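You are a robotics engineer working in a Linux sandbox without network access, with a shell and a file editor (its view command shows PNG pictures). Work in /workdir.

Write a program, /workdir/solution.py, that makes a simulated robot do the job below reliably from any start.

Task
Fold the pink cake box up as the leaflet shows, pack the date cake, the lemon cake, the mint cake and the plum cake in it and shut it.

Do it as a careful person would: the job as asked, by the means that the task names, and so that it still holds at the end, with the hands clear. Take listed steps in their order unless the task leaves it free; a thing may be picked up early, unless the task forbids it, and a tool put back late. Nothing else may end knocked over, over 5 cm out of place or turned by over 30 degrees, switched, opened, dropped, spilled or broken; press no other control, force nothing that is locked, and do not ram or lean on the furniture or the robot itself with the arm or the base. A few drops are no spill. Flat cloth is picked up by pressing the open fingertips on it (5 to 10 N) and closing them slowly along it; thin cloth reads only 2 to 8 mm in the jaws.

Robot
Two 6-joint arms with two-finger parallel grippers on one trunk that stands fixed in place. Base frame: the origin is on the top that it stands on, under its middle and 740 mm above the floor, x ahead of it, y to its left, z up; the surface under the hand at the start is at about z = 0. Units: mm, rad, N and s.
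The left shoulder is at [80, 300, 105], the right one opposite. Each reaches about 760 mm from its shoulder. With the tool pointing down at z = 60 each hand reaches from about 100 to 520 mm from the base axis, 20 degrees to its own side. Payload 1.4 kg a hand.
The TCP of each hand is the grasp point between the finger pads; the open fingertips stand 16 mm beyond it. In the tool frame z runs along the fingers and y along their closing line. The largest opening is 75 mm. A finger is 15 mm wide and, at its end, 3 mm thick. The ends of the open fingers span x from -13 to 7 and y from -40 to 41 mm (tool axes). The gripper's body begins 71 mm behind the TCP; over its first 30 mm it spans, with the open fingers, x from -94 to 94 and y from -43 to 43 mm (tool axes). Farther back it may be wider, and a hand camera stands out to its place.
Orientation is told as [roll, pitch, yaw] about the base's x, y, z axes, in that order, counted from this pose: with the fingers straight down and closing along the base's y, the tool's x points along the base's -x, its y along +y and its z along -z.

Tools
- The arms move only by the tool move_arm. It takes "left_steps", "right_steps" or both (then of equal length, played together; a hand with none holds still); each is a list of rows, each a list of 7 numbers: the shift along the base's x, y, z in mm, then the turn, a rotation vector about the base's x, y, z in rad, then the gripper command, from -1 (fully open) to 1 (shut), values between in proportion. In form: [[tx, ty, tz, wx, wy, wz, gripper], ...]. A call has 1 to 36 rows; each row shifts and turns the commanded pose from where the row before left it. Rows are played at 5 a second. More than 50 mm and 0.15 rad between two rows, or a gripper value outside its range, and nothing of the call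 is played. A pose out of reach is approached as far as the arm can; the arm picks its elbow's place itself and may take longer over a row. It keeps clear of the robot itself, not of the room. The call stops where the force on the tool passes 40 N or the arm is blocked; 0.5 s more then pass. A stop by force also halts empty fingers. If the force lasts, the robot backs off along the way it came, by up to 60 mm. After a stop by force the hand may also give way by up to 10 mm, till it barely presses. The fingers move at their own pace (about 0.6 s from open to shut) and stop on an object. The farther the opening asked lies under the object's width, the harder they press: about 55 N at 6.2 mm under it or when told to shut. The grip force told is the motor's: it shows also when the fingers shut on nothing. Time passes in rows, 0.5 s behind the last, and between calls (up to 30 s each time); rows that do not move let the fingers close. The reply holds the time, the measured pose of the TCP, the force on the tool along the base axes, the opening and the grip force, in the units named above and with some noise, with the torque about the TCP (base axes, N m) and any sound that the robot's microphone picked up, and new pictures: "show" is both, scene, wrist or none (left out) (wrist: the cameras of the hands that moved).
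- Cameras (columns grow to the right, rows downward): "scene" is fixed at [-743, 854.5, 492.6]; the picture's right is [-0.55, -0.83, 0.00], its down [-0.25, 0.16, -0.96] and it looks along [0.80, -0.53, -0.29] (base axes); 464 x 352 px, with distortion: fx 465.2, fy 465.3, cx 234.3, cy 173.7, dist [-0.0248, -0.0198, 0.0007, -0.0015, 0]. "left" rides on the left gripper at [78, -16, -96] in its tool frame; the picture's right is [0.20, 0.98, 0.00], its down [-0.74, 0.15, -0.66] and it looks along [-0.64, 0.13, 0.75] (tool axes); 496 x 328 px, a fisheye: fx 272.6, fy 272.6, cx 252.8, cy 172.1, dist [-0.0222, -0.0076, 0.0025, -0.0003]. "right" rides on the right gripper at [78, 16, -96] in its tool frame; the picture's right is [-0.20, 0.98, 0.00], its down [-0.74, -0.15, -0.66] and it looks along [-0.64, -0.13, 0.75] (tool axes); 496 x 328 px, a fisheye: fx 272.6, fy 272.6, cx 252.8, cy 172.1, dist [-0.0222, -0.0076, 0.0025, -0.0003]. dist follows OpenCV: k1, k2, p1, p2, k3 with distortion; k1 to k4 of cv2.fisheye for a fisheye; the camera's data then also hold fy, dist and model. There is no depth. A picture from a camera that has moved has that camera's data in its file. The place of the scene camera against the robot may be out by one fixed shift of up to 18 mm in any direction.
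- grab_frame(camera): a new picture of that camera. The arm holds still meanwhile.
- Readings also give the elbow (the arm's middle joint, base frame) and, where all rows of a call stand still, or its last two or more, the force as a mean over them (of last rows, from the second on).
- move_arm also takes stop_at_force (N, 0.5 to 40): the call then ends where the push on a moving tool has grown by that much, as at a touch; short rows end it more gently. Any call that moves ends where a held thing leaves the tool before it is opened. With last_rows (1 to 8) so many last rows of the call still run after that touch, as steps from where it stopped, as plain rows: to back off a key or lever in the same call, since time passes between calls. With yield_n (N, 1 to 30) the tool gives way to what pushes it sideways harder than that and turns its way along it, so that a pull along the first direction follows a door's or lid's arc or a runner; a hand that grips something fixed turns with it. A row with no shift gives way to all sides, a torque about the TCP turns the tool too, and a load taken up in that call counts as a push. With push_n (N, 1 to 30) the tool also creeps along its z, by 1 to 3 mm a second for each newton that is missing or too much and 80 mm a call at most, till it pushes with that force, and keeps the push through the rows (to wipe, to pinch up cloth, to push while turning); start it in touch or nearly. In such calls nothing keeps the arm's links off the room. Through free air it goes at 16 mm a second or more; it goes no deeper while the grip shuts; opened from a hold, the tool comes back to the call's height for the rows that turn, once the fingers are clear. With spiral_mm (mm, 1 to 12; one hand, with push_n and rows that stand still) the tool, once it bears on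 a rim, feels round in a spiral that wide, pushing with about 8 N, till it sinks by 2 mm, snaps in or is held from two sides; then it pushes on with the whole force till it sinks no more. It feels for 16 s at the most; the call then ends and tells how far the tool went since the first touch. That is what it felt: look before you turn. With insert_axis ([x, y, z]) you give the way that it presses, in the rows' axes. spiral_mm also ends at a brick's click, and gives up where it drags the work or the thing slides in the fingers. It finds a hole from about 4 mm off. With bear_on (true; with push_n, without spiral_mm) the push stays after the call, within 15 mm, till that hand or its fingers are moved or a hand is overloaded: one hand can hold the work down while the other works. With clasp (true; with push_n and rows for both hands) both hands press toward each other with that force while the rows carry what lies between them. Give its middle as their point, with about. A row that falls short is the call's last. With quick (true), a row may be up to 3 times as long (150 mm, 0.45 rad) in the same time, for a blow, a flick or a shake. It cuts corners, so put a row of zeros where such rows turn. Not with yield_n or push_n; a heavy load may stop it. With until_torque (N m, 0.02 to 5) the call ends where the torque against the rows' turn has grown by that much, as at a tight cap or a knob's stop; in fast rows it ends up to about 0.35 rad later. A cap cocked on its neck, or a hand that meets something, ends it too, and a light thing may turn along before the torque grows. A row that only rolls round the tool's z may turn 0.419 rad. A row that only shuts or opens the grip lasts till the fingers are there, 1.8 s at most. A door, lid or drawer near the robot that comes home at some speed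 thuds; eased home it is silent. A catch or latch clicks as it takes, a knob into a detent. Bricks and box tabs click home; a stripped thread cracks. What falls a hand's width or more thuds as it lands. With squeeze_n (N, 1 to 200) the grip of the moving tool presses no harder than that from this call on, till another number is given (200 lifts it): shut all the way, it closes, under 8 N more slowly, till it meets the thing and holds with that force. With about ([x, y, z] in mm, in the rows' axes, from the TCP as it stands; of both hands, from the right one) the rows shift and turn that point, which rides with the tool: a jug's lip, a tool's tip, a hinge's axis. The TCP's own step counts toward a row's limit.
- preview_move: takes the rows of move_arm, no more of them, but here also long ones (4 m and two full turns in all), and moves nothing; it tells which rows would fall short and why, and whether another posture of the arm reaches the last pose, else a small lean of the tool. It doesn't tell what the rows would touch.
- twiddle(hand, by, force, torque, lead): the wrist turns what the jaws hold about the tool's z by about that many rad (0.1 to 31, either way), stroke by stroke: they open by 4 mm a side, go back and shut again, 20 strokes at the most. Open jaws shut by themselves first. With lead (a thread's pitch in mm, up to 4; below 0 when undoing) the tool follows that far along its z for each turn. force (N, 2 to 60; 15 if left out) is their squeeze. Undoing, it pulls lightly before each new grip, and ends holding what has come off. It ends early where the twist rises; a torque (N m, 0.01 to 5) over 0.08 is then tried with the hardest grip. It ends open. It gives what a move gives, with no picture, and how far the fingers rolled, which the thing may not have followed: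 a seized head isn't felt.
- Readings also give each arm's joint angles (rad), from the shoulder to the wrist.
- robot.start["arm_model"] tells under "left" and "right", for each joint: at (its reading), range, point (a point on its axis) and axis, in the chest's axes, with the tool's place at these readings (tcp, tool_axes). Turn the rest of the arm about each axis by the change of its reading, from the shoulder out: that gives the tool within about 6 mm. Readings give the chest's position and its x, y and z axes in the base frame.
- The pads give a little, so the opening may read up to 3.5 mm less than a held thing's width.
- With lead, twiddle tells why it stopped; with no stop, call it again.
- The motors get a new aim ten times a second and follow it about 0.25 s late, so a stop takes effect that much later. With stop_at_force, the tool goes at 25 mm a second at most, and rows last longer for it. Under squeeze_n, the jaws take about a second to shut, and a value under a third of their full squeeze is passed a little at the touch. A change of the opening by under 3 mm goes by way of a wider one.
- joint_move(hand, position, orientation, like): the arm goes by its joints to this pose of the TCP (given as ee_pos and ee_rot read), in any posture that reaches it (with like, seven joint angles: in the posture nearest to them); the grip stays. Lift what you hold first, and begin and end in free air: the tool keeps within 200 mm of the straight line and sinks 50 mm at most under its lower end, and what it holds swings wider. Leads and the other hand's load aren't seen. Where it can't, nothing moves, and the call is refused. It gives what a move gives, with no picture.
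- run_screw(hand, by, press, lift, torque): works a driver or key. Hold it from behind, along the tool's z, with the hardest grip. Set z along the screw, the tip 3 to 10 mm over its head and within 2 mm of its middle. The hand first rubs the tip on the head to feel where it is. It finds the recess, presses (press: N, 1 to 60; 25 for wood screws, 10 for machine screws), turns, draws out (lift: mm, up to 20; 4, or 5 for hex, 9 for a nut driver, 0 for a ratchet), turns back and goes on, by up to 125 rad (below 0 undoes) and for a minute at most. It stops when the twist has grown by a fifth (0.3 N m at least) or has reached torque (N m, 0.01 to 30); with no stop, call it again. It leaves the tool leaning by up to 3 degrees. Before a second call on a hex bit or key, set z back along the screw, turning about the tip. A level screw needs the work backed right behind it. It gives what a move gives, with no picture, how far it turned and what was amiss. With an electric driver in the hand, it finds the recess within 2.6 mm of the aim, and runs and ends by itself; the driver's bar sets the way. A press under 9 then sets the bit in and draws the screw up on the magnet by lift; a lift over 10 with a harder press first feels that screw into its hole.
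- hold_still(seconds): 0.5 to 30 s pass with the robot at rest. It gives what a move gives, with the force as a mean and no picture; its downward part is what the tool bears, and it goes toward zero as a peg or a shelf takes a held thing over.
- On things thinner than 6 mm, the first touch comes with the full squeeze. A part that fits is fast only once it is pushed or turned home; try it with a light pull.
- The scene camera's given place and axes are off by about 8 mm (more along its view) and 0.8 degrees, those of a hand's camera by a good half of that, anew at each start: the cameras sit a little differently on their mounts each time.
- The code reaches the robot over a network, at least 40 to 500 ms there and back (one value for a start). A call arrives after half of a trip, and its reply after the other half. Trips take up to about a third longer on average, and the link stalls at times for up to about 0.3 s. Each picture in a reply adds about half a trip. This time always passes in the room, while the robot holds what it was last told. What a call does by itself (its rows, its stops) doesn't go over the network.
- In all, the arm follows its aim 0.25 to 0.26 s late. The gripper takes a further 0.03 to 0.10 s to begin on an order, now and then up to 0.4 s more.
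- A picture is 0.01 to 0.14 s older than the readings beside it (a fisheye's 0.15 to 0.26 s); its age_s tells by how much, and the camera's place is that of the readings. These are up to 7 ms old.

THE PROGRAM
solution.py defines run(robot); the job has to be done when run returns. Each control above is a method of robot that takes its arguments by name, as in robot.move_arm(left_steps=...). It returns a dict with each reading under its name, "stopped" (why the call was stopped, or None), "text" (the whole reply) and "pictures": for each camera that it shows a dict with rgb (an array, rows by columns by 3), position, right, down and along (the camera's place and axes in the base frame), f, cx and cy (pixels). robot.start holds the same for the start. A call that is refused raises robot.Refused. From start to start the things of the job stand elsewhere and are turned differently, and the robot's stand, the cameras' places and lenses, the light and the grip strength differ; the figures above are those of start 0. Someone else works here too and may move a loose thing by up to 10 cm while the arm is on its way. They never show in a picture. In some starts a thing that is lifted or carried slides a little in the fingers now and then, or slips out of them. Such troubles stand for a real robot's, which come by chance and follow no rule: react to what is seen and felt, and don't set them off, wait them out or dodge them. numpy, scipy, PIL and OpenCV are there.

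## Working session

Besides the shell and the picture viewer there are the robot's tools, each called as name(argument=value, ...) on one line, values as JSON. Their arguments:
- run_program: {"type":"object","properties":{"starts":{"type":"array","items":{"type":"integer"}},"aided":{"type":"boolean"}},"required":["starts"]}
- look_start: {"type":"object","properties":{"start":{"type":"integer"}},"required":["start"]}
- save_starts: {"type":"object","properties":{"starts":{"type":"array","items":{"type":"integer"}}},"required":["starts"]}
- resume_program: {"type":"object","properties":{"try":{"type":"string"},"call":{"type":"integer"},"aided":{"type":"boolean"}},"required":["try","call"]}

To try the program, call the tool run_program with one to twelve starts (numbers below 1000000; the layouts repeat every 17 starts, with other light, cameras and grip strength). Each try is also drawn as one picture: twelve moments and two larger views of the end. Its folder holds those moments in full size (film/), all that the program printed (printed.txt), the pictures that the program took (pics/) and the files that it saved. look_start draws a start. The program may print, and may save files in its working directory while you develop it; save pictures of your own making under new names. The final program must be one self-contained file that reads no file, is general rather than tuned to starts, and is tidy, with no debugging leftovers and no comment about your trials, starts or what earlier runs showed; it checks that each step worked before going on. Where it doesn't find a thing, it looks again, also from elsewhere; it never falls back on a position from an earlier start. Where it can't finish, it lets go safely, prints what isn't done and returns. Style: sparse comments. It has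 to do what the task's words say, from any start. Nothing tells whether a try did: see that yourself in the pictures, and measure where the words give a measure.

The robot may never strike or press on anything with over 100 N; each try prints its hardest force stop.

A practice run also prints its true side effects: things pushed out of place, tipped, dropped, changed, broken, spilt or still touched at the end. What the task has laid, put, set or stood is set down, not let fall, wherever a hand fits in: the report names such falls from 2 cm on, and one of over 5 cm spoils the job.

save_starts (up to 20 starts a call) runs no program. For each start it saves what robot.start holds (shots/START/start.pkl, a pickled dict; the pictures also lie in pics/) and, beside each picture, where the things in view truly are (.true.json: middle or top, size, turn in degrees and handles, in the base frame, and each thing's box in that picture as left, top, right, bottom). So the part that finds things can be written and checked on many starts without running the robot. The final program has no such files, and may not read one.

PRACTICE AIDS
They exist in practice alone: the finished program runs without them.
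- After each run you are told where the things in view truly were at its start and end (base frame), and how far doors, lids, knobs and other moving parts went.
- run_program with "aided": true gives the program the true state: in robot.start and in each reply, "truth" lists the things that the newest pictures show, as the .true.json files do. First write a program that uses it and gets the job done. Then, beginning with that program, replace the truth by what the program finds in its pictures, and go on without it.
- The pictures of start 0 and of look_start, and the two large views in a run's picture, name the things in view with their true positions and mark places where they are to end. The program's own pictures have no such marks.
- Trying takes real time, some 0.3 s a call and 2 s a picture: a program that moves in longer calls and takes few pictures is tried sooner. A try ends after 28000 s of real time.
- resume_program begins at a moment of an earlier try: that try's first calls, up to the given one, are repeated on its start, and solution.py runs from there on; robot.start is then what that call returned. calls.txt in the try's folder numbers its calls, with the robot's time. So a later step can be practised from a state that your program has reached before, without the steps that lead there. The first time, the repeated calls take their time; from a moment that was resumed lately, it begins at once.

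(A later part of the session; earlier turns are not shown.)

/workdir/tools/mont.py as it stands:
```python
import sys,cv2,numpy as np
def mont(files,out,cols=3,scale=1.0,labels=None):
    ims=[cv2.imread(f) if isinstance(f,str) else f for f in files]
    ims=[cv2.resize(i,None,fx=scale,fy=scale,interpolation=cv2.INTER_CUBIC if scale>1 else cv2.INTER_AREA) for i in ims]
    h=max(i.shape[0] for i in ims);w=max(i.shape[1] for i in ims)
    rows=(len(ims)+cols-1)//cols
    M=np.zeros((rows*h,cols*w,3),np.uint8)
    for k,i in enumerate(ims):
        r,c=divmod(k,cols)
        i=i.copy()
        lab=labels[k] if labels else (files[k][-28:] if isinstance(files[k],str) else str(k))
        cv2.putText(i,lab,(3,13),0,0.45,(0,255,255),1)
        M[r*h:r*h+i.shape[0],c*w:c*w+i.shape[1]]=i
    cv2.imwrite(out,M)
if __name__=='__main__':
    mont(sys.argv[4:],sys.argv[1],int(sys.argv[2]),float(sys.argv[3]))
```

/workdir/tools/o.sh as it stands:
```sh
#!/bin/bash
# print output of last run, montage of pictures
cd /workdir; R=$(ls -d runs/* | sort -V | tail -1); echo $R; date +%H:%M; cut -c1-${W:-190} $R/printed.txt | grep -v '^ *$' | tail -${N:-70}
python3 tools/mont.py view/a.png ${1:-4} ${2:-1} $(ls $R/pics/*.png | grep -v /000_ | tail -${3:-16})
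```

```bash
cd /workdir; N=100 W=150 tools/o.sh 4 0.8
```

```text
runs/013_start7
21:42
1  l p [229.2 277.5  85.1] dp [1.9 1.5 1.4] dq [ 0.1  0.9 -1.   0.6  0.7  0.2] F [2.0, -0.1, 1.1] o 64.9 
2  l p [229.4 279.4  17.3] dp [  1.9 -11.3  18.1] dq [ 0.4 -2.2 -2.9  4.5 -3.1  0.8] F [0.8, -1.0, 19.4] o 64.6 
    lean 1.6 [ 2.  -5.6  2.2  1.8 58.9  0.4] [10.3 10.7  6. ] [ 0.9 -0.9 19.4] 0.0
3  l p [229.2 277.8  17.4] dp [ 2.2 -8.6 18.1] dq [-0.2 -2.  -2.9  4.5 -3.1  0.1] F [-0.9, 1.6, 20.4] o 54.7 
    lean 1.9 [ 1.8 -2.4  2.3  1.8 52.3  0.5] [-41.4   4.1   2. ] [-1.   1.5 20.4] 17.1
4  l p [227.6 267.2  36.7] dp [1.4 7.2 0.1] dq [-0.7  0.1  0.4 -0.3  1.6 -1.2] F [0.0, 1.5, 0.8] o 65.3 
    lean -27.9 [ 0.5 -6.6  7.3  1.3 51.1 37.8] [ 1.5 -6.9 -5. ] [-0.1  1.5  0.8] 0.1
5  l p [229.8 324.7  74.1] dp [-1.  -1.1 -0.9] dq [ 0.5 -0.9  0.6 -0.5  0.4  0.5] F [-1.4, -2.2, -1.0] o 65.6 
    box [223.0, 173.0, 2.0] 86.0 tilt 0, right side:10
6  l p [230.1 314.8  31.4] dp [0.2 0.3 2.9] dq [ 0.4 -0.5 -0.4  0.5  0.5  0.5] F [-0.5, -0.8, 1.1] o 41.5 
7  l p [227.8 288.9  29.6] dp [-0.1  3.3  0.1] dq [-0.3  0.  -0.4  0.2  0.9  0.1] F [0.2, 2.6, 0.9] o 39.8 
    box [223.0, 173.0, 2.0] 85.0 tilt 0, right side:10
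    lean 44.2 [-0.3  9.  32.  -0.4 37.6  4.2] [ 6.9  1.5 -2. ] [0.  2.6 0.9] 0.1
8  l p [227.4 284.8  28.9] dp [-0.3  2.1 -0.9] dq [-0.1  0.4 -0.3  0.2  0.6 -0.2] F [0.1, 1.3, -0.4] o 32.0 
    lean 44.6 [-0.5  7.7 28.7 -0.6 30.5  6.3] [-0.2  3.  -1. ] [ 0.   1.3 -0.4] 0.5
9  l p [227.9 280.6  32.4] dp [ 0.2 -2.1  2.6] dq [-0.1  0.3 -0.3  0.7 -0.8 -0.2] F [-0.2, 1.4, 1.5] o 3.4 
    box [221.0, 152.0, 2.0] 85.0 tilt 0, right side:25
    lean 46.0 [ 0.4 13.5 22.5  0.4 15.9 20.1] [-18.1 -13.3  -4. ] [-0.3  1.4  1.5] 59.4
10  l p [228.6 235.3  59.8] dp [ 3.8 -6.9 20.3] dq [-0.1 -3.1 -3.   3.1 -2.1 -2.1] F [0.2, -1.3, 22.7] o 3.4 
    box [224.0, 146.0, 2.0] 86.0 tilt 0, right side:80, right back ear:-12
    lean -14.9 [  4.7 -16.6  44.    4.8 -13.3  44.9] [-49.9  11.5 -14. ] [ 0.3 -1.3 22.7] 59.4
11  l p [226.9 254.3  42.6] dp [ 1.2 -0.2  1.1] dq [ 0.5  0.5 -0.7  0.4  0.7  0.6] F [0.7, -0.5, 0.4] o 24.5 
12  l p [225.9 255.5  94.8] dp [ 0.2  1.  -2.7] dq [ 0.1  0.6  0.2 -0.2  0.6  0.4] F [-0.5, 0.4, -0.6] o 24.5 
    box [221.0, 134.0, 2.0] 84.0 tilt 0, right side:37
13  l p [206.6  32.5  85.1] dp [-0.4  2.6  1.4] dq [-0.5 -0.8  0.8 -0.2 -0.6 -0.5] F [-0.7, 2.0, -2.0] o 64.6 
14  l p [210.9  25.8  18.6] dp [-2.   2.6 33.7] dq [-0.1 -3.6 -3.2  6.9 -0.5 -0.2] F [0.9, -1.3, 19.6] o 64.6 
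    lean 2.8 [-4.6 58.6  1.1 -4.2 -5.9  4.2] [-71.6  -7.5   0. ] [-1.   1.2 19.6] 0.7
15  l p [210.9  32.2  18.1] dp [-2.1  3.9 32.8] dq [ 0.  -3.6 -3.1  6.9  0.1 -0.5] F [0.7, -0.8, 20.4] o 50.0 
    lean 3.7 [-3.8 44.7  0.6 -3.9 -5.2  3.8] [-60.9 -13.4  -5. ] [-0.8  0.7 20.4] 15.8
16  l p [206.4  44.5  33.1] dp [-2.3 -1.3 -3.5] dq [-0.1  0.9  0.3 -0.6 -1.2  0.1] F [-0.5, -0.9, -1.1] o 65.3 
    lean -27.0 [  2.2  45.4  33.6   2.8 -12.8   3.9] [ 4.1 -0.6 -3. ] [ 0.4  0.9 -1.1] 0.0
UNREACHABLE left [201.8 -19.8  75. ] [ 64.8  40.4  64.3  92.6 100.2  60.3] -0.08071587881118081
17  l p [202.6 -14.7  75.2] dp [0.8 5.1 0.2] dq [-1.3 -4.6  6.5 -5.3 -1.6 -1.7] F [-1.2, 3.0, -1.1] o 65.3  left hand out of reach, approached as far 
    box [221.0, 136.0, 2.0] 84.0 tilt 0, left side:7, right side:37
UNREACHABLE left [202.2 -16.   70.1] [ 65.6  45.7  58.5  98.8 102.9  62.3] -0.1900830903919708
UNREACHABLE left [202.5 -12.2  65.2] [ 66.4  51.4  52.3 105.3 105.4  64.4] -0.3030630898014002
UNREACHABLE left [202.9  -8.4  60.4] [ 67.1  57.4  45.6 112.1 107.6  66.7] -0.421460446629885
UNREACHABLE left [203.2  -4.6  55.5] [ 67.7  64.   37.9 119.4 109.6  69.2] -0.5491357891139323
UNREACHABLE left [203.2  -4.6  46.5] [ 67.7  64.   40.1 117.3 109.6  69.2] -0.5124581134677595
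UNREACHABLE left [203.2  -4.6  37.5] [ 67.7  64.1  42.  115.4 109.6  69.2] -0.4783226129240721
UNREACHABLE left [203.2  -4.6  28.5] [ 67.7  64.3  43.6 113.5 109.6  69.2] -0.446254029604058
18  l p [202.5 -13.8  73.5] dp [-0.7 -9.2 45. ] dq [ -4.  -28.2  27.2 -25.9 -10.6 -10.2] F [-1.5, 3.6, -1.4] o 50.3  left hand out of reach, approache
UNREACHABLE left [203.8   1.2  28.7] [ 67.4  62.1  47.6 111.5 109.8  68.9] -0.4107696747405065
UNREACHABLE left [204.4   7.   28.9] [ 67.   60.2  51.3 109.7 110.   68.6] -0.37920257514145583
UNREACHABLE left [205.   12.7  29.1] [ 66.6  58.5  54.6 108.  110.3  68.3] -0.350502972177251
UNREACHABLE left [205.6  18.5  29.3] [ 66.3  56.8  57.7 106.5 110.5  68. ] -0.3240193589586282
UNREACHABLE left [206.2  24.3  29.5] [ 65.9  55.3  60.5 105.1 110.8  67.7] -0.29931432401765234
19  l p [203.3  14.8  70.2] dp [-2.9 -9.5 40.7] dq [ -4.1 -24.1  19.4 -20.9 -11.2 -10.7] F [1.1, -1.7, 1.1] o 41.1 
    box [221.0, 136.0, 2.0] 84.0 tilt 0, left side:7, right side:37
    lean 17.9 [ 2.1 55.5 48.6  2.1 16.4 61.3] [-2.7 -3.3 -3. ] [-1.3  1.6  1.1] 0.0
UNREACHABLE left [206.5  27.1  29.8] [ 65.7  54.5  61.9 104.5 110.9  67.6] -0.28828689538404695
20  l p [204.2  17.   70. ] dp [ -2.3 -10.1  40.2] dq [ -4.2 -23.6  18.4 -20.2 -11.2 -10.8] F [0.9, -3.0, -0.4] o 32.3 
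    lean 18.1 [ 1.5 49.  49.7  1.4 18.3 59.8] [-4.3  2.6  2. ] [-1.2  2.9 -0.4] 0.0
UNREACHABLE left [206.5  27.1  29.8] [ 65.7  54.5  61.9 104.5 110.9  67.6] -0.28828689538404695
21  l p [204.   17.4  70.1] dp [-2.5 -9.7 40.3] dq [ -4.2 -23.8  18.8 -20.5 -11.2 -10.8] F [0.7, -1.3, -0.2] o 0.0 
    box [221.0, 136.0, 2.0] 84.0 tilt 0, left side:7, right side:37
    lean 18.0 [ 1.7 33.3 54.9  1.7 33.3 54.9] [ 2.2 -1.8  4. ] [-0.8  1.2 -0.2] 41.4
UNREACHABLE left [206.5  27.1  29.8] [ 65.7  54.5  61.9 104.5 110.9  67.6] -0.28828689538404695
UNREACHABLE left [206.9  30.1  32.5] [ 64.7  48.2  69.1  97.6 109.2  64.8] -0.16858111004234488
UNREACHABLE left [207.2  33.3  34.8] [ 63.4  42.2  75.9  91.1 107.3  62. ] -0.054428315859899046
22  l p [210.4  57.7  82. ] dp [-0.4 -9.9 42.5] dq [-10.7  -9.6   9.7 -12.7 -24.9  -3.2] F [1.4, -1.0, 0.3] o 0.0 
    box [221.0, 136.0, 2.0] 84.0 tilt 0, left side:7, right side:37
    lean -44.8 [-0.6  8.7 70.6 -0.6  8.7 70.6] [-8.6 -3.9  2. ] [-1.5  0.8  0.3] 41.3
23  l p [208.4  47.2  84. ] dp [-1.1 -8.1 42.5] dq [-10.2 -16.1  12.8 -14.3 -22.1  -6.9] F [-2.3, 0.7, -0.7] o 25.2 
24  l p [208.9  47.3 135.1] dp [-0.6 -8.  37.6] dq [-10.3 -14.4  11.5 -13.7 -22.2  -7. ] F [-0.1, 0.8, -1.6] o 25.2 
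    box [221.0, 136.0, 2.0] 84.0 tilt 0, left side:7, right side:37
25 grab scene     box [221.0, 136.0, 2.0] 84.0 tilt 0, left side:7, right side:37
```

View /workdir/view/a.png

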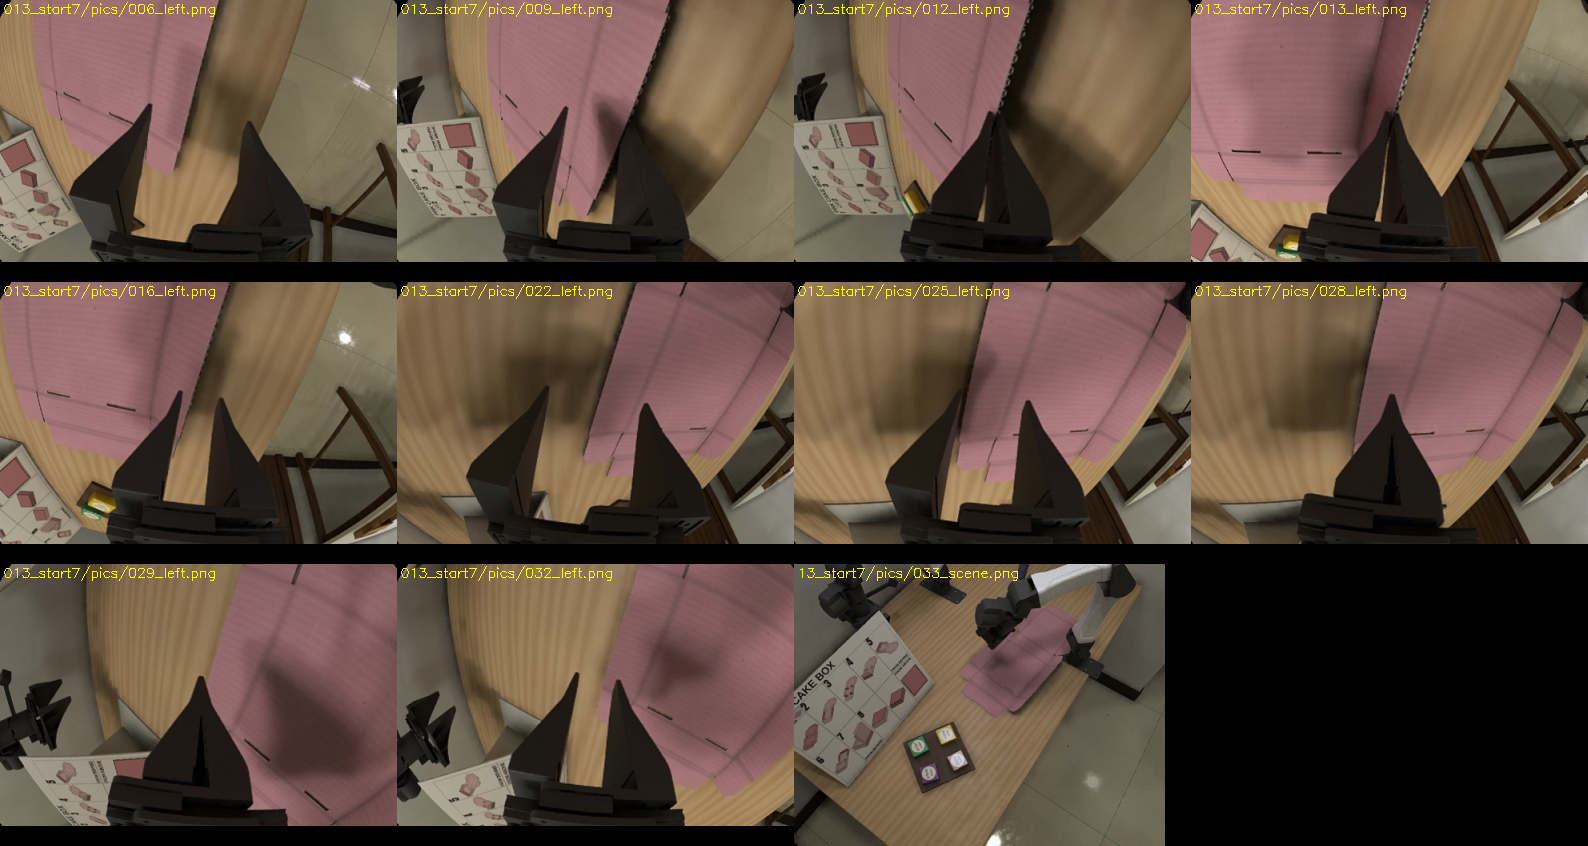

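```bash
cd /workdir && ls && ls runs src tools && cat src/kin.py src/cam.py src/box.py
```

```text
__pycache__
pics
runs
shots
solution.py
src
start0
tools
view
runs:
002_start5
003_start0
005_start7
006_start7
007_start7
008_start7
009_start7
010_start7
011_start7
012_start7
013_start7

src:
LIB
box.py
cam.py
dev.py
kin.py
prim.py
t1.py
t2.py
t3.py
t4.py

tools:
b.sh
lib.py
mont.py
o.sh
starts.py
import numpy as np
import cv2
from scipy import ndimage
from scipy.optimize import least_squares
from scipy.spatial.transform import Rotation

DEG = np.pi / 180
X, Y, Z = np.eye(3)
DOWN = np.diag([-1.0, 1.0, -1.0])
SIGN = {'left': 1, 'right': -1}


def vec(*v):
    return np.array(v, float)


def unit(v):
    v = np.asarray(v, float)
    return v / np.linalg.norm(v)


def wrap(a):
    return (a + np.pi) % (2 * np.pi) - np.pi


def rot(v):
    return cv2.Rodrigues(np.asarray(v, float))[0]


def rotvec(R):
    return Rotation.from_matrix(R).as_rotvec()


def pose(p=(0, 0, 0), R=None):
    T = np.eye(4)
    T[:3, 3] = p
    if R is not None:
        T[:3, :3] = R
    return T


def inv(T):
    return pose(-T[:3, :3].T @ T[:3, 3], T[:3, :3].T)


def apply(T, p):
    return np.asarray(p, float) @ T[:3, :3].T + T[:3, 3]


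def turn_about(point, v):
    R = rot(v)
    return pose(point - R @ point, R)


def frame(z, y):
    z = unit(z)
    y = unit(y - z * np.dot(y, z))
    return np.column_stack([np.cross(y, z), y, z])


def blend(A, B, s):
    R = rot(s * rotvec(B[:3, :3] @ A[:3, :3].T)) @ A[:3, :3]
    return pose(A[:3, 3] + s * (B[:3, 3] - A[:3, 3]), R)


Q_LO = vec(-2.58, -1.535, 0.30, -1.535, 0.035, -2.059)
Q_HI = vec(3.01, 2.059, 3.054, 1.535, 3.106, 2.059)
UPPER, FORE, FORE_RISE, WRIST, HAND, HAND_OFFSET = 264.0, 245.0, 60.0, 74.0, 166.3, 44.0


def forward(side, q):
    """Tool pose, joint points and joint axes."""
    s = SIGN[side]
    foot = vec(60, 300 * s, 105)
    R1 = rot(-s * q[0] * Z)
    shoulder = foot + 20 * R1[:, 0]
    elbow = shoulder + R1 @ vec(np.sin(q[1]), 0, np.cos(q[1])) * UPPER
    R3 = R1 @ rot((q[1] + q[2] - np.pi / 2) * Y)
    wrist = elbow + R3 @ vec(FORE, 0, FORE_RISE)
    R4 = R3 @ rot(q[3] * Y)
    hand = wrist + WRIST * R4[:, 0]
    R5 = R4 @ rot(s * (q[4] - np.pi / 2) * Z)
    R6 = R5 @ rot(-s * q[5] * X)
    T = pose(hand + R6 @ vec(HAND, 0, -HAND_OFFSET), np.column_stack([-R6[:, 2], R6[:, 1], R6[:, 0]]))
    axes = [-s * Z, R1[:, 1], R1[:, 1], R1[:, 1], s * R4[:, 2], -s * R5[:, 0]]
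    return T, np.array([foot, shoulder, elbow, wrist, hand, hand]), np.array(axes)


def inverse(side, T):
    """Joint angles for a tool pose and their least distance (rad) from a limit; negative if out of reach."""
    s = SIGN[side]
    x, y, z, p = T[:3].T
    hand = p - HAND * z - HAND_OFFSET * x - vec(60, 300 * s, 105)
    az = np.arctan2(hand[1], hand[0])
    out, across = vec(np.cos(az), np.sin(az), 0), vec(-np.sin(az), np.cos(az), 0)
    pitch = np.pi / 2 - np.arctan2(z @ out, -z[2])
    swing = np.arcsin(np.clip(z @ across, -1, 1))
    normal = out * np.sin(pitch) + Z * np.cos(pitch)
    roll = np.arctan2(y @ normal, -x @ normal)
    r, h = hand @ out - 20 - WRIST * np.cos(pitch), hand[2] + WRIST * np.sin(pitch)
    fore, d = np.hypot(FORE, FORE_RISE), np.hypot(r, h)
    bend = np.arccos(np.clip((d * d - UPPER ** 2 - fore ** 2) / (2 * UPPER * fore), -1, 1))
    q2 = np.arctan2(r, h) - np.arctan2(fore * np.sin(bend), UPPER + fore * np.cos(bend))
    q3 = bend + np.arctan2(FORE_RISE, FORE)
    q = vec(-s * az, q2, q3, pitch - q2 - q3 + np.pi / 2, np.pi / 2 + s * swing, -s * roll)
    return q, min((q - Q_LO).min(), (Q_HI - q).min()) - max(0, d - UPPER - fore) / 100


def jacobian(side, q, point=None):
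    T, points, axes = forward(side, q)
    return np.vstack([np.cross(axes, (T[:3, 3] if point is None else point) - points).T, axes.T])


def read_pose(reply, side):
    return pose(reply[side + '_ee_pos'], Rotation.from_euler('xyz', reply[side + '_ee_rot']).as_matrix() @ DOWN)


def read_joints(reply, side):
    return np.delete(np.array(reply[side + '_joint angles'], float), 2)


STIFFNESS = vec(80, 80, 80, 10, 10, 10) * 1000


def loaded(side, T, force, point=None):
    """The pose to command so that the soft arm, standing at T, pushes with this force."""
    q = inverse(side, T)[0]
    return forward(side, q + jacobian(side, q, point)[:3].T @ np.asarray(force, float) / STIFFNESS)[0]


class View:
    """One picture with its lens and the camera's place as read."""

    def __init__(self, pic):
        self.rgb = np.asarray(pic['rgb'])
        self.h, self.w = self.rgb.shape[:2]
        self.f = vec(pic['f'], pic.get('fy', pic['f']))
        self.c = vec(pic['cx'], pic['cy'])
        self.fisheye = pic.get('model') == 'fisheye'
        self.k = np.array(pic.get('dist', np.zeros(5)), float)
        u, _, vt = np.linalg.svd(np.column_stack([pic['right'], pic['down'], pic['along']]))
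        self.T = pose(pic['position'], u @ vt)

    def _bend(self, x, y):
        k, r2 = self.k, x * x + y * y
        gain = 1 + r2 * (k[0] + r2 * (k[1] + r2 * k[4]))
        return (x * gain + 2 * k[2] * x * y + k[3] * (r2 + 2 * x * x),
                y * gain + k[2] * (r2 + 2 * y * y) + 2 * k[3] * x * y)

    def _gain(self, angle):
        k, a2 = self.k, angle * angle
        return 1 + a2 * (k[0] + a2 * (k[1] + a2 * (k[2] + a2 * k[3])))

    def pixels(self, p):
        """Pixels of points given in the camera's frame; far outside the picture where unseen."""
        x, y, z = np.moveaxis(np.asarray(p, float), -1, 0)
        r = np.hypot(x, y) + 1e-9
        angle = np.arctan2(r, z)
        if self.fisheye:
            s = angle * self._gain(angle) / r
            uv = np.stack([x * s, y * s], -1)
        else:
            z = np.maximum(z, 1e-3)
            uv = np.stack(self._bend(x / z, y / z), -1)
        return np.where((angle < (1.5 if self.fisheye else 0.95))[..., None], uv * self.f + self.c, -1e4)

    def project(self, p, T=None):
        return self.pixels(apply(inv(self.T if T is None else T), p))

    def rays(self, uv):
        u, v = np.moveaxis((np.asarray(uv, float) - self.c) / self.f, -1, 0)
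        if self.fisheye:
            angle = r = np.hypot(u, v) + 1e-9
            for _ in range(5):
                angle = r / self._gain(angle)
            return np.stack([u / r * np.sin(angle), v / r * np.sin(angle), np.cos(angle)], -1)
        x, y = u, v
        for _ in range(5):
            bx, by = self._bend(x, y)
            x, y = x + u - bx, y + v - by
        d = np.stack([x, y, np.ones_like(x)], -1)
        return d / np.linalg.norm(d, axis=-1, keepdims=True)

    def on_level(self, uv, z, T=None):
        T = self.T if T is None else T
        d = self.rays(uv) @ T[:3, :3].T
        return T[:3, 3] + d * ((z - T[2, 3]) / np.minimum(d[..., 2:], -1e-3))

    def inside(self, uv, rim=2):
        return (uv[..., 0] > rim) & (uv[..., 0] < self.w - 1 - rim) & (uv[..., 1] > rim) & (uv[..., 1] < self.h - 1 - rim)


def sample(image, uv):
    grid = np.asarray(uv, np.float32)
    out = cv2.remap(image, grid.reshape(len(grid), -1, 2), None, cv2.INTER_LINEAR)
    return out.reshape(grid.shape[:-1] + image.shape[2:])


CARD = 3.0


def both_ways(half):
    return half + [(x, -y) for x, y in half[::-1]]


def blank_panels():
    """name: (parent, point on its crease, direction away from the parent, outline), all in the flat blank."""
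    panels = {
        'base': (None, (0, 0), (1, 0), both_ways([(-86.5, 81.5), (86.5, 81.5)])),
        'front': ('base', (86.5, 0), (1, 0), both_ways([(86.5, 81.5), (134, 81.5)])),
        'top': ('front', (134, 0), (1, 0), both_ways([(134, 73), (141.5, 73)])),
        'inner': ('top', (141.5, 0), (1, 0), both_ways([(141.5, 73), (187, 73)])),
        'back': ('base', (-86.5, 0), (-1, 0), both_ways([(-135, 81.5), (-86.5, 81.5)])),
        'lid': ('back', (-135, 0), (-1, 0), both_ways([(-297, 77.5), (-135, 77.5)])),
        'tuck': ('lid', (-297, 0), (-1, 0), both_ways([(-337, 62), (-297, 71)])),
    }
    for s, mark in (1, '+'), (-1, '-'):
        for name, parent, point, out, outline in (
                ('side', 'base', (0, 81.5), (0, 1), [(-83, 81.5), (-83, 129.5), (83, 129.5), (83, 81.5)]),
                ('fear', 'side' + mark, (83, 106), (1, 0), [(83, 83.5), (83, 128), (125, 128), (141, 118), (141, 83.5)]),
                ('bear', 'side' + mark, (-83, 106), (-1, 0), [(-138, 83.5), (-138, 118), (-122, 128), (-83, 128), (-83, 83.5)]),
                ('wing', 'lid', (-216, 77.5), (0, 1), [(-289, 77.5), (-274, 116), (-185, 116), (-160, 108), (-141, 87), (-141, 77.5)])):
            panels[name + mark] = (parent, (point[0], s * point[1]), (out[0], s * out[1]), [(x, s * y) for x, y in outline][::s])
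    return panels


PANELS = blank_panels()


def panel_frames(angles):
    """Where each panel's points of the flat blank lie in the box's frame; angles in degrees."""
    frames = {None: np.eye(4)}
    for name, (parent, point, out, _) in PANELS.items():
        frames[name] = frames[parent] @ turn_about(vec(*point, CARD / 2), angles.get(name, 0) * DEG * vec(out[1], -out[0], 0))
    return frames


def crease(name, along=0.0):
    """Frame on the table under a crease of the flat blank, y away from the parent panel."""
    _, point, out, _ = PANELS[name]
    R = frame(Z, vec(*out, 0))
    return pose(vec(*point, 0) + along * R[:, 0], R)
```

```bash
cd /workdir && cat src/dev.py src/prim.py src/t4.py tools/b.sh tools/o.sh tools/lib.py tools/starts.py
```

```text
import pickle
np.set_printoptions(precision=1, suppress=True, linewidth=170)

def tool(p, az, tilt=0.0, roll=0.0):
    """fingers lean by tilt towards azimuth az; roll about the fingers (deg)"""
    return pose(p, rot(az * DEG * Z) @ rot(-tilt * DEG * Y) @ rot(roll * DEG * Z) @ DOWN)

class Dev:
    def __init__(s, robot):
        s.robot = robot; s.r = robot.start
        s.cmd = {h: read_pose(s.r, h) for h in SIGN}
        s.g = {h: float(np.clip(1 - s.r[h + '_opening'] / 37.5, -1, 1)) for h in SIGN}
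        s.n = 0; s.log = []
    def rec(s, r, tag=''):
        s.n += 1
        s.log.append(dict(r, tag=tag, cmd=dict(s.cmd), g=dict(s.g), n=s.n))
    def resume(s, run, n):
        import glob
        lg = pickle.load(open(glob.glob(f'/workdir/runs/{run:03d}_*')[0] + '/log.pkl', 'rb'))
        e = [e for e in lg if e['n'] == n][0]
        s.cmd, s.g, s.n = dict(e['cmd']), dict(e['g']), n
    def save(s):
        pickle.dump(s.log, open('log.pkl', 'wb'))
    def play(s, paths, grips={}, tag='', **kw):
        n = max(len(p) for p in paths.values())
        steps = {}
        for h, P in paths.items():
            P = list(P) + [P[-1]] * (n - len(P))
            G = grips.get(h, s.g[h]); G = list(G) + [G[-1]] * (n - len(G)) if np.ndim(G) else [G] * n
            rows = []; A = s.cmd[h]
            for T, g in zip(P, G):
                q, m = inverse(h, T)
                if m < 0: print('UNREACHABLE', h, T[:3, 3], q / DEG, m)
                rows.append([float(v) for v in [*(T[:3, 3] - A[:3, 3]), *rotvec(T[:3, :3] @ A[:3, :3].T), g]]); A = T
            s.cmd[h] = A; s.g[h] = G[-1]; steps[h + '_steps'] = rows
        show = kw.pop('show', None)
        for i in range(0, n, 36):
            k = dict(kw)
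            if show and i + 36 >= n: k['show'] = show
            s.r = r = s.robot.move_arm(**{a: b[i:i + 36] for a, b in steps.items()}, **k); s.rec(r, tag)
            if r['stopped']:
                for h in paths: s.cmd[h] = read_pose(r, h)
                break
        for h in paths:
            T = read_pose(r, h)
            print(s.n, tag, h[0], 'p', T[:3, 3], 'dp', T[:3, 3] - s.cmd[h][:3, 3], 'dq', (read_joints(r, h) - inverse(h, s.cmd[h])[0]) / DEG, 'F', r[h + '_ft_force'], 'o', r[h + '_opening'], r['stopped'] or '', *[l for l in r['text'].split('\n') if 'sound' in l or 'reach' in l or 'heard' in l])
        if show: s.truth(r)
        return r
    def truth(s, r):
        o = []
        for t in r.get('truth', []):
            if t['name'] == 'pink cake box': o.insert(0, f"box {t.get('centre', t.get('top'))} {t['yaw']} tilt {t.get('tilt')}")
            elif 'now' in t and abs(t['now']) > 0.9: o.append(f"{t['name'][14:]}:{t['now']:.0f}")
        print('   ', ', '.join(o))
    def line(s, h, T, step=25, ang=0.12, A=None):
        A = s.cmd[h] if A is None else A
        n = int(max(np.linalg.norm(T[:3, 3] - A[:3, 3]) / step, np.linalg.norm(rotvec(T[:3, :3] @ A[:3, :3].T)) / ang)) + 1
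        return [blend(A, T, (i + 1) / n) for i in range(n)]
    def poly(s, h, Ts, step=25, ang=0.12):
        P = []; A = s.cmd[h]
        for T in Ts: P += s.line(h, T, step, ang, A); A = T
        return P
    def jline(s, h, *goals):
        a = inverse(h, s.cmd[h])[0]; P = []
        for T in goals:
            b = inverse(h, T)[0] if np.ndim(T) == 2 else np.array(T)
            n = 1
            while True:
                Q = [forward(h, a + (b - a) * i / n)[0] for i in range(n + 1)]
                if all(np.linalg.norm(A[:3, 3] - B[:3, 3]) < 40 and np.linalg.norm(rotvec(A[:3, :3].T @ B[:3, :3])) < 0.14 for A, B in zip(Q, Q[1:])): break
                n += 1
            P += Q[1:]; a = b
        return P
    def go(s, h, T, g=None, step=25, ang=0.12, **kw):
        return s.play({h: s.poly(h, T if isinstance(T, list) else [T], step, ang)}, {} if g is None else {h: g}, **kw)
    def jgo(s, h, *T, g=None, **kw):
        return s.play({h: s.jline(h, *T)}, {} if g is None else {h: g}, **kw)
    def by(s, h, d, g=None, **kw):
        return s.go(h, pose(d) @ s.cmd[h], g, **kw)
    def grab(s, cam, tag=''):
        r = s.robot.grab_frame(camera=cam); s.rec(r, tag); print(s.n, 'grab', cam, tag, end=''); s.truth(r); return r

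L, R = 'left', 'right'
def at_tip(p, Rm, y=0.0, x=-3.0, z=16.0):
    return pose(np.asarray(p, float) - Rm @ vec(x, y, z), Rm)
def true_box(r):
    t = [t for t in r['truth'] if t['name'] == 'pink cake box'][0]
    return pose([*t.get('centre', t.get('top'))[:2], 0], rot((t['yaw'] - 90) * DEG * Z))
def run(robot):
    d = Dev(robot)
    try: main(d)
    finally:
        d.save(); print(' ' * 3000)

def G(o): return 1 - o / 37.5
def lean(t, flip):
    return rot(-t * DEG * X) @ rot(np.pi * flip * Z) @ DOWN
def pick_flip(H, h=L):
    return max((0, 1), key=lambda f: inverse(h, H @ at_tip([0, 20, 3], lean(10, f)))[1])
def rep(d, H, r, h=L):
    T = inv(H) @ read_pose(r, h); o = r[h + '_opening'] / 2
    print('    lean', round(np.arctan2(-T[1, 2], -T[2, 2]) / DEG, 1), apply(T, [[-3, -o, 16], [-3, o, 16]]).ravel(), H[:3, :3].T @ r[h + '_moment'] * 100, H[:3, :3].T @ r[h + '_ft_force'], r[h + '_grip_force'])
    return r

def pry(d, H, w, top=35, h=L):
    f = pick_flip(H); sg = 1 - 2 * f; yp = -10
    def P(t, o, F=0, z=3.0):
        p = vec(0, yp, z)
        return loaded(h, H @ at_tip(p, lean(t, f), -sg * o / 2), -F * Z, apply(H, p))
    o = w - yp + 7
    d.jgo(h, P(4, o, 0, 70), g=G(o))
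    rep(d, H, d.go(h, [P(4, o, 0, 10), P(5, o, 10, 4), P(3.5, o, 20)], step=10))
    rep(d, H, d.play({h: [P(3.5, w - yp, 20)] * 4}, {h: 1}, squeeze_n=18))
    def A(a, F=20, z=3):
        e = vec(-yp + w * np.cos(a * DEG), w * np.sin(a * DEG) - 3)
        return P(-np.arctan2(e[1], e[0]) / DEG, np.linalg.norm(e), F, z)
    path = [A(a) for a in np.linspace(3, top, 6)]
    rep(d, H, d.play({h: path + [A(top), A(top, 10), A(top, 0), A(top, 0, 10)]}, {h: [1] * 6 + [G(o)]}))
    return d.go(h, H @ at_tip([0, w + 20, 60], lean(20, f)), show='wrist')

def fold(d, H, w, top=108, t0=45, h=L):
    f = pick_flip(H); sg = 1 - 2 * f
    def A(a, r):
        return H @ at_tip([0, r * np.cos(a * DEG), 1.5 + r * np.sin(a * DEG)], lean(90 - a, f))
    o = 40
    low = lambda y, z: H @ at_tip([0, y, z], lean(t0, f), sg * o / 2)
    d.go(h, [low(w + 15, 30), low(w + 15, 3)], g=G(o), step=12)
    rep(d, H, d.go(h, low(w - 14, 4), step=6, show='wrist'))
    r = w - 24
    rep(d, H, d.play({h: d.line(h, A(90 - t0, r), step=5)}, {h: np.linspace(G(o), 1, 6)[1:]}, squeeze_n=200))
    rep(d, H, d.play({h: [A(90 - t0, r)]}, {h: 1}, show='wrist'))
    rep(d, H, d.go(h, [A(a, r) for a in np.linspace(90 - t0, top, 12)], show='wrist'))
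    d.go(h, A(90, r), g=G(25))
    return d.go(h, A(90, 80), show='wrist')

def main(d):
    r = d.r
    for n in ['side+', 'side-']:
        r = pry(d, true_box(r) @ crease(n), 48)
        r = fold(d, true_box(r) @ crease(n), 48)
    d.grab('scene')
#!/bin/bash
cd /workdir; cat $(for f in $(cat src/LIB) dev "$@"; do echo src/$f.py; done) > solution.py; python3 -m py_compile solution.py
#!/bin/bash
# print output of last run, montage of pictures
cd /workdir; R=$(ls -d runs/* | sort -V | tail -1); echo $R; date +%H:%M; cut -c1-${W:-190} $R/printed.txt | grep -v '^ *$' | tail -${N:-70}
python3 tools/mont.py view/a.png ${1:-4} ${2:-1} $(ls $R/pics/*.png | grep -v /000_ | tail -${3:-16}) 
import sys,pickle,glob,json,os
sys.path.insert(0,'/workdir/tools')
from mont import mont
import starts
for _f in open('/workdir/src/LIB').read().split(): exec(compile(open(f'/workdir/src/{_f}.py').read(),_f+'.py','exec'))
np.set_printoptions(precision=2,suppress=True,linewidth=170)
def rundir(n=None):
    return sorted(glob.glob('/workdir/runs/*' if n is None else f'/workdir/runs/{int(n):03d}_*'),key=lambda s:int(os.path.basename(s).split('_')[0]))[-1]
def log(n=None): return pickle.load(open(rundir(n)+'/log.pkl','rb'))
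def bgr(a): return np.ascontiguousarray(a[...,::-1])
import json,pickle,sys
def truth(s):
    T={}
    for c in ['scene','left','right']:
        for t in json.load(open(f'/workdir/shots/{s}/pics/000_{c}.true.json'))['things']: T[t['name']]=t
    return T
def load(s): return pickle.load(open(f'/workdir/shots/{s}/start.pkl','rb'))
if __name__=='__main__':
  for s in map(int,sys.argv[1:]):
    T=truth(s); d=load(s)
    print(s,s%17,d['left_ee_pos'],d['right_ee_pos'],d['pictures']['scene']['position'],end=' ')
    for n in ['pink cake box','cake box leaflet','plum cake']:
        t=T.get(n)
        if t: print(n[:4],t.get('centre',t.get('top'))[:2],t['yaw'],t['size'] if n[0]=='p' else '',end=' ')
    print()
```

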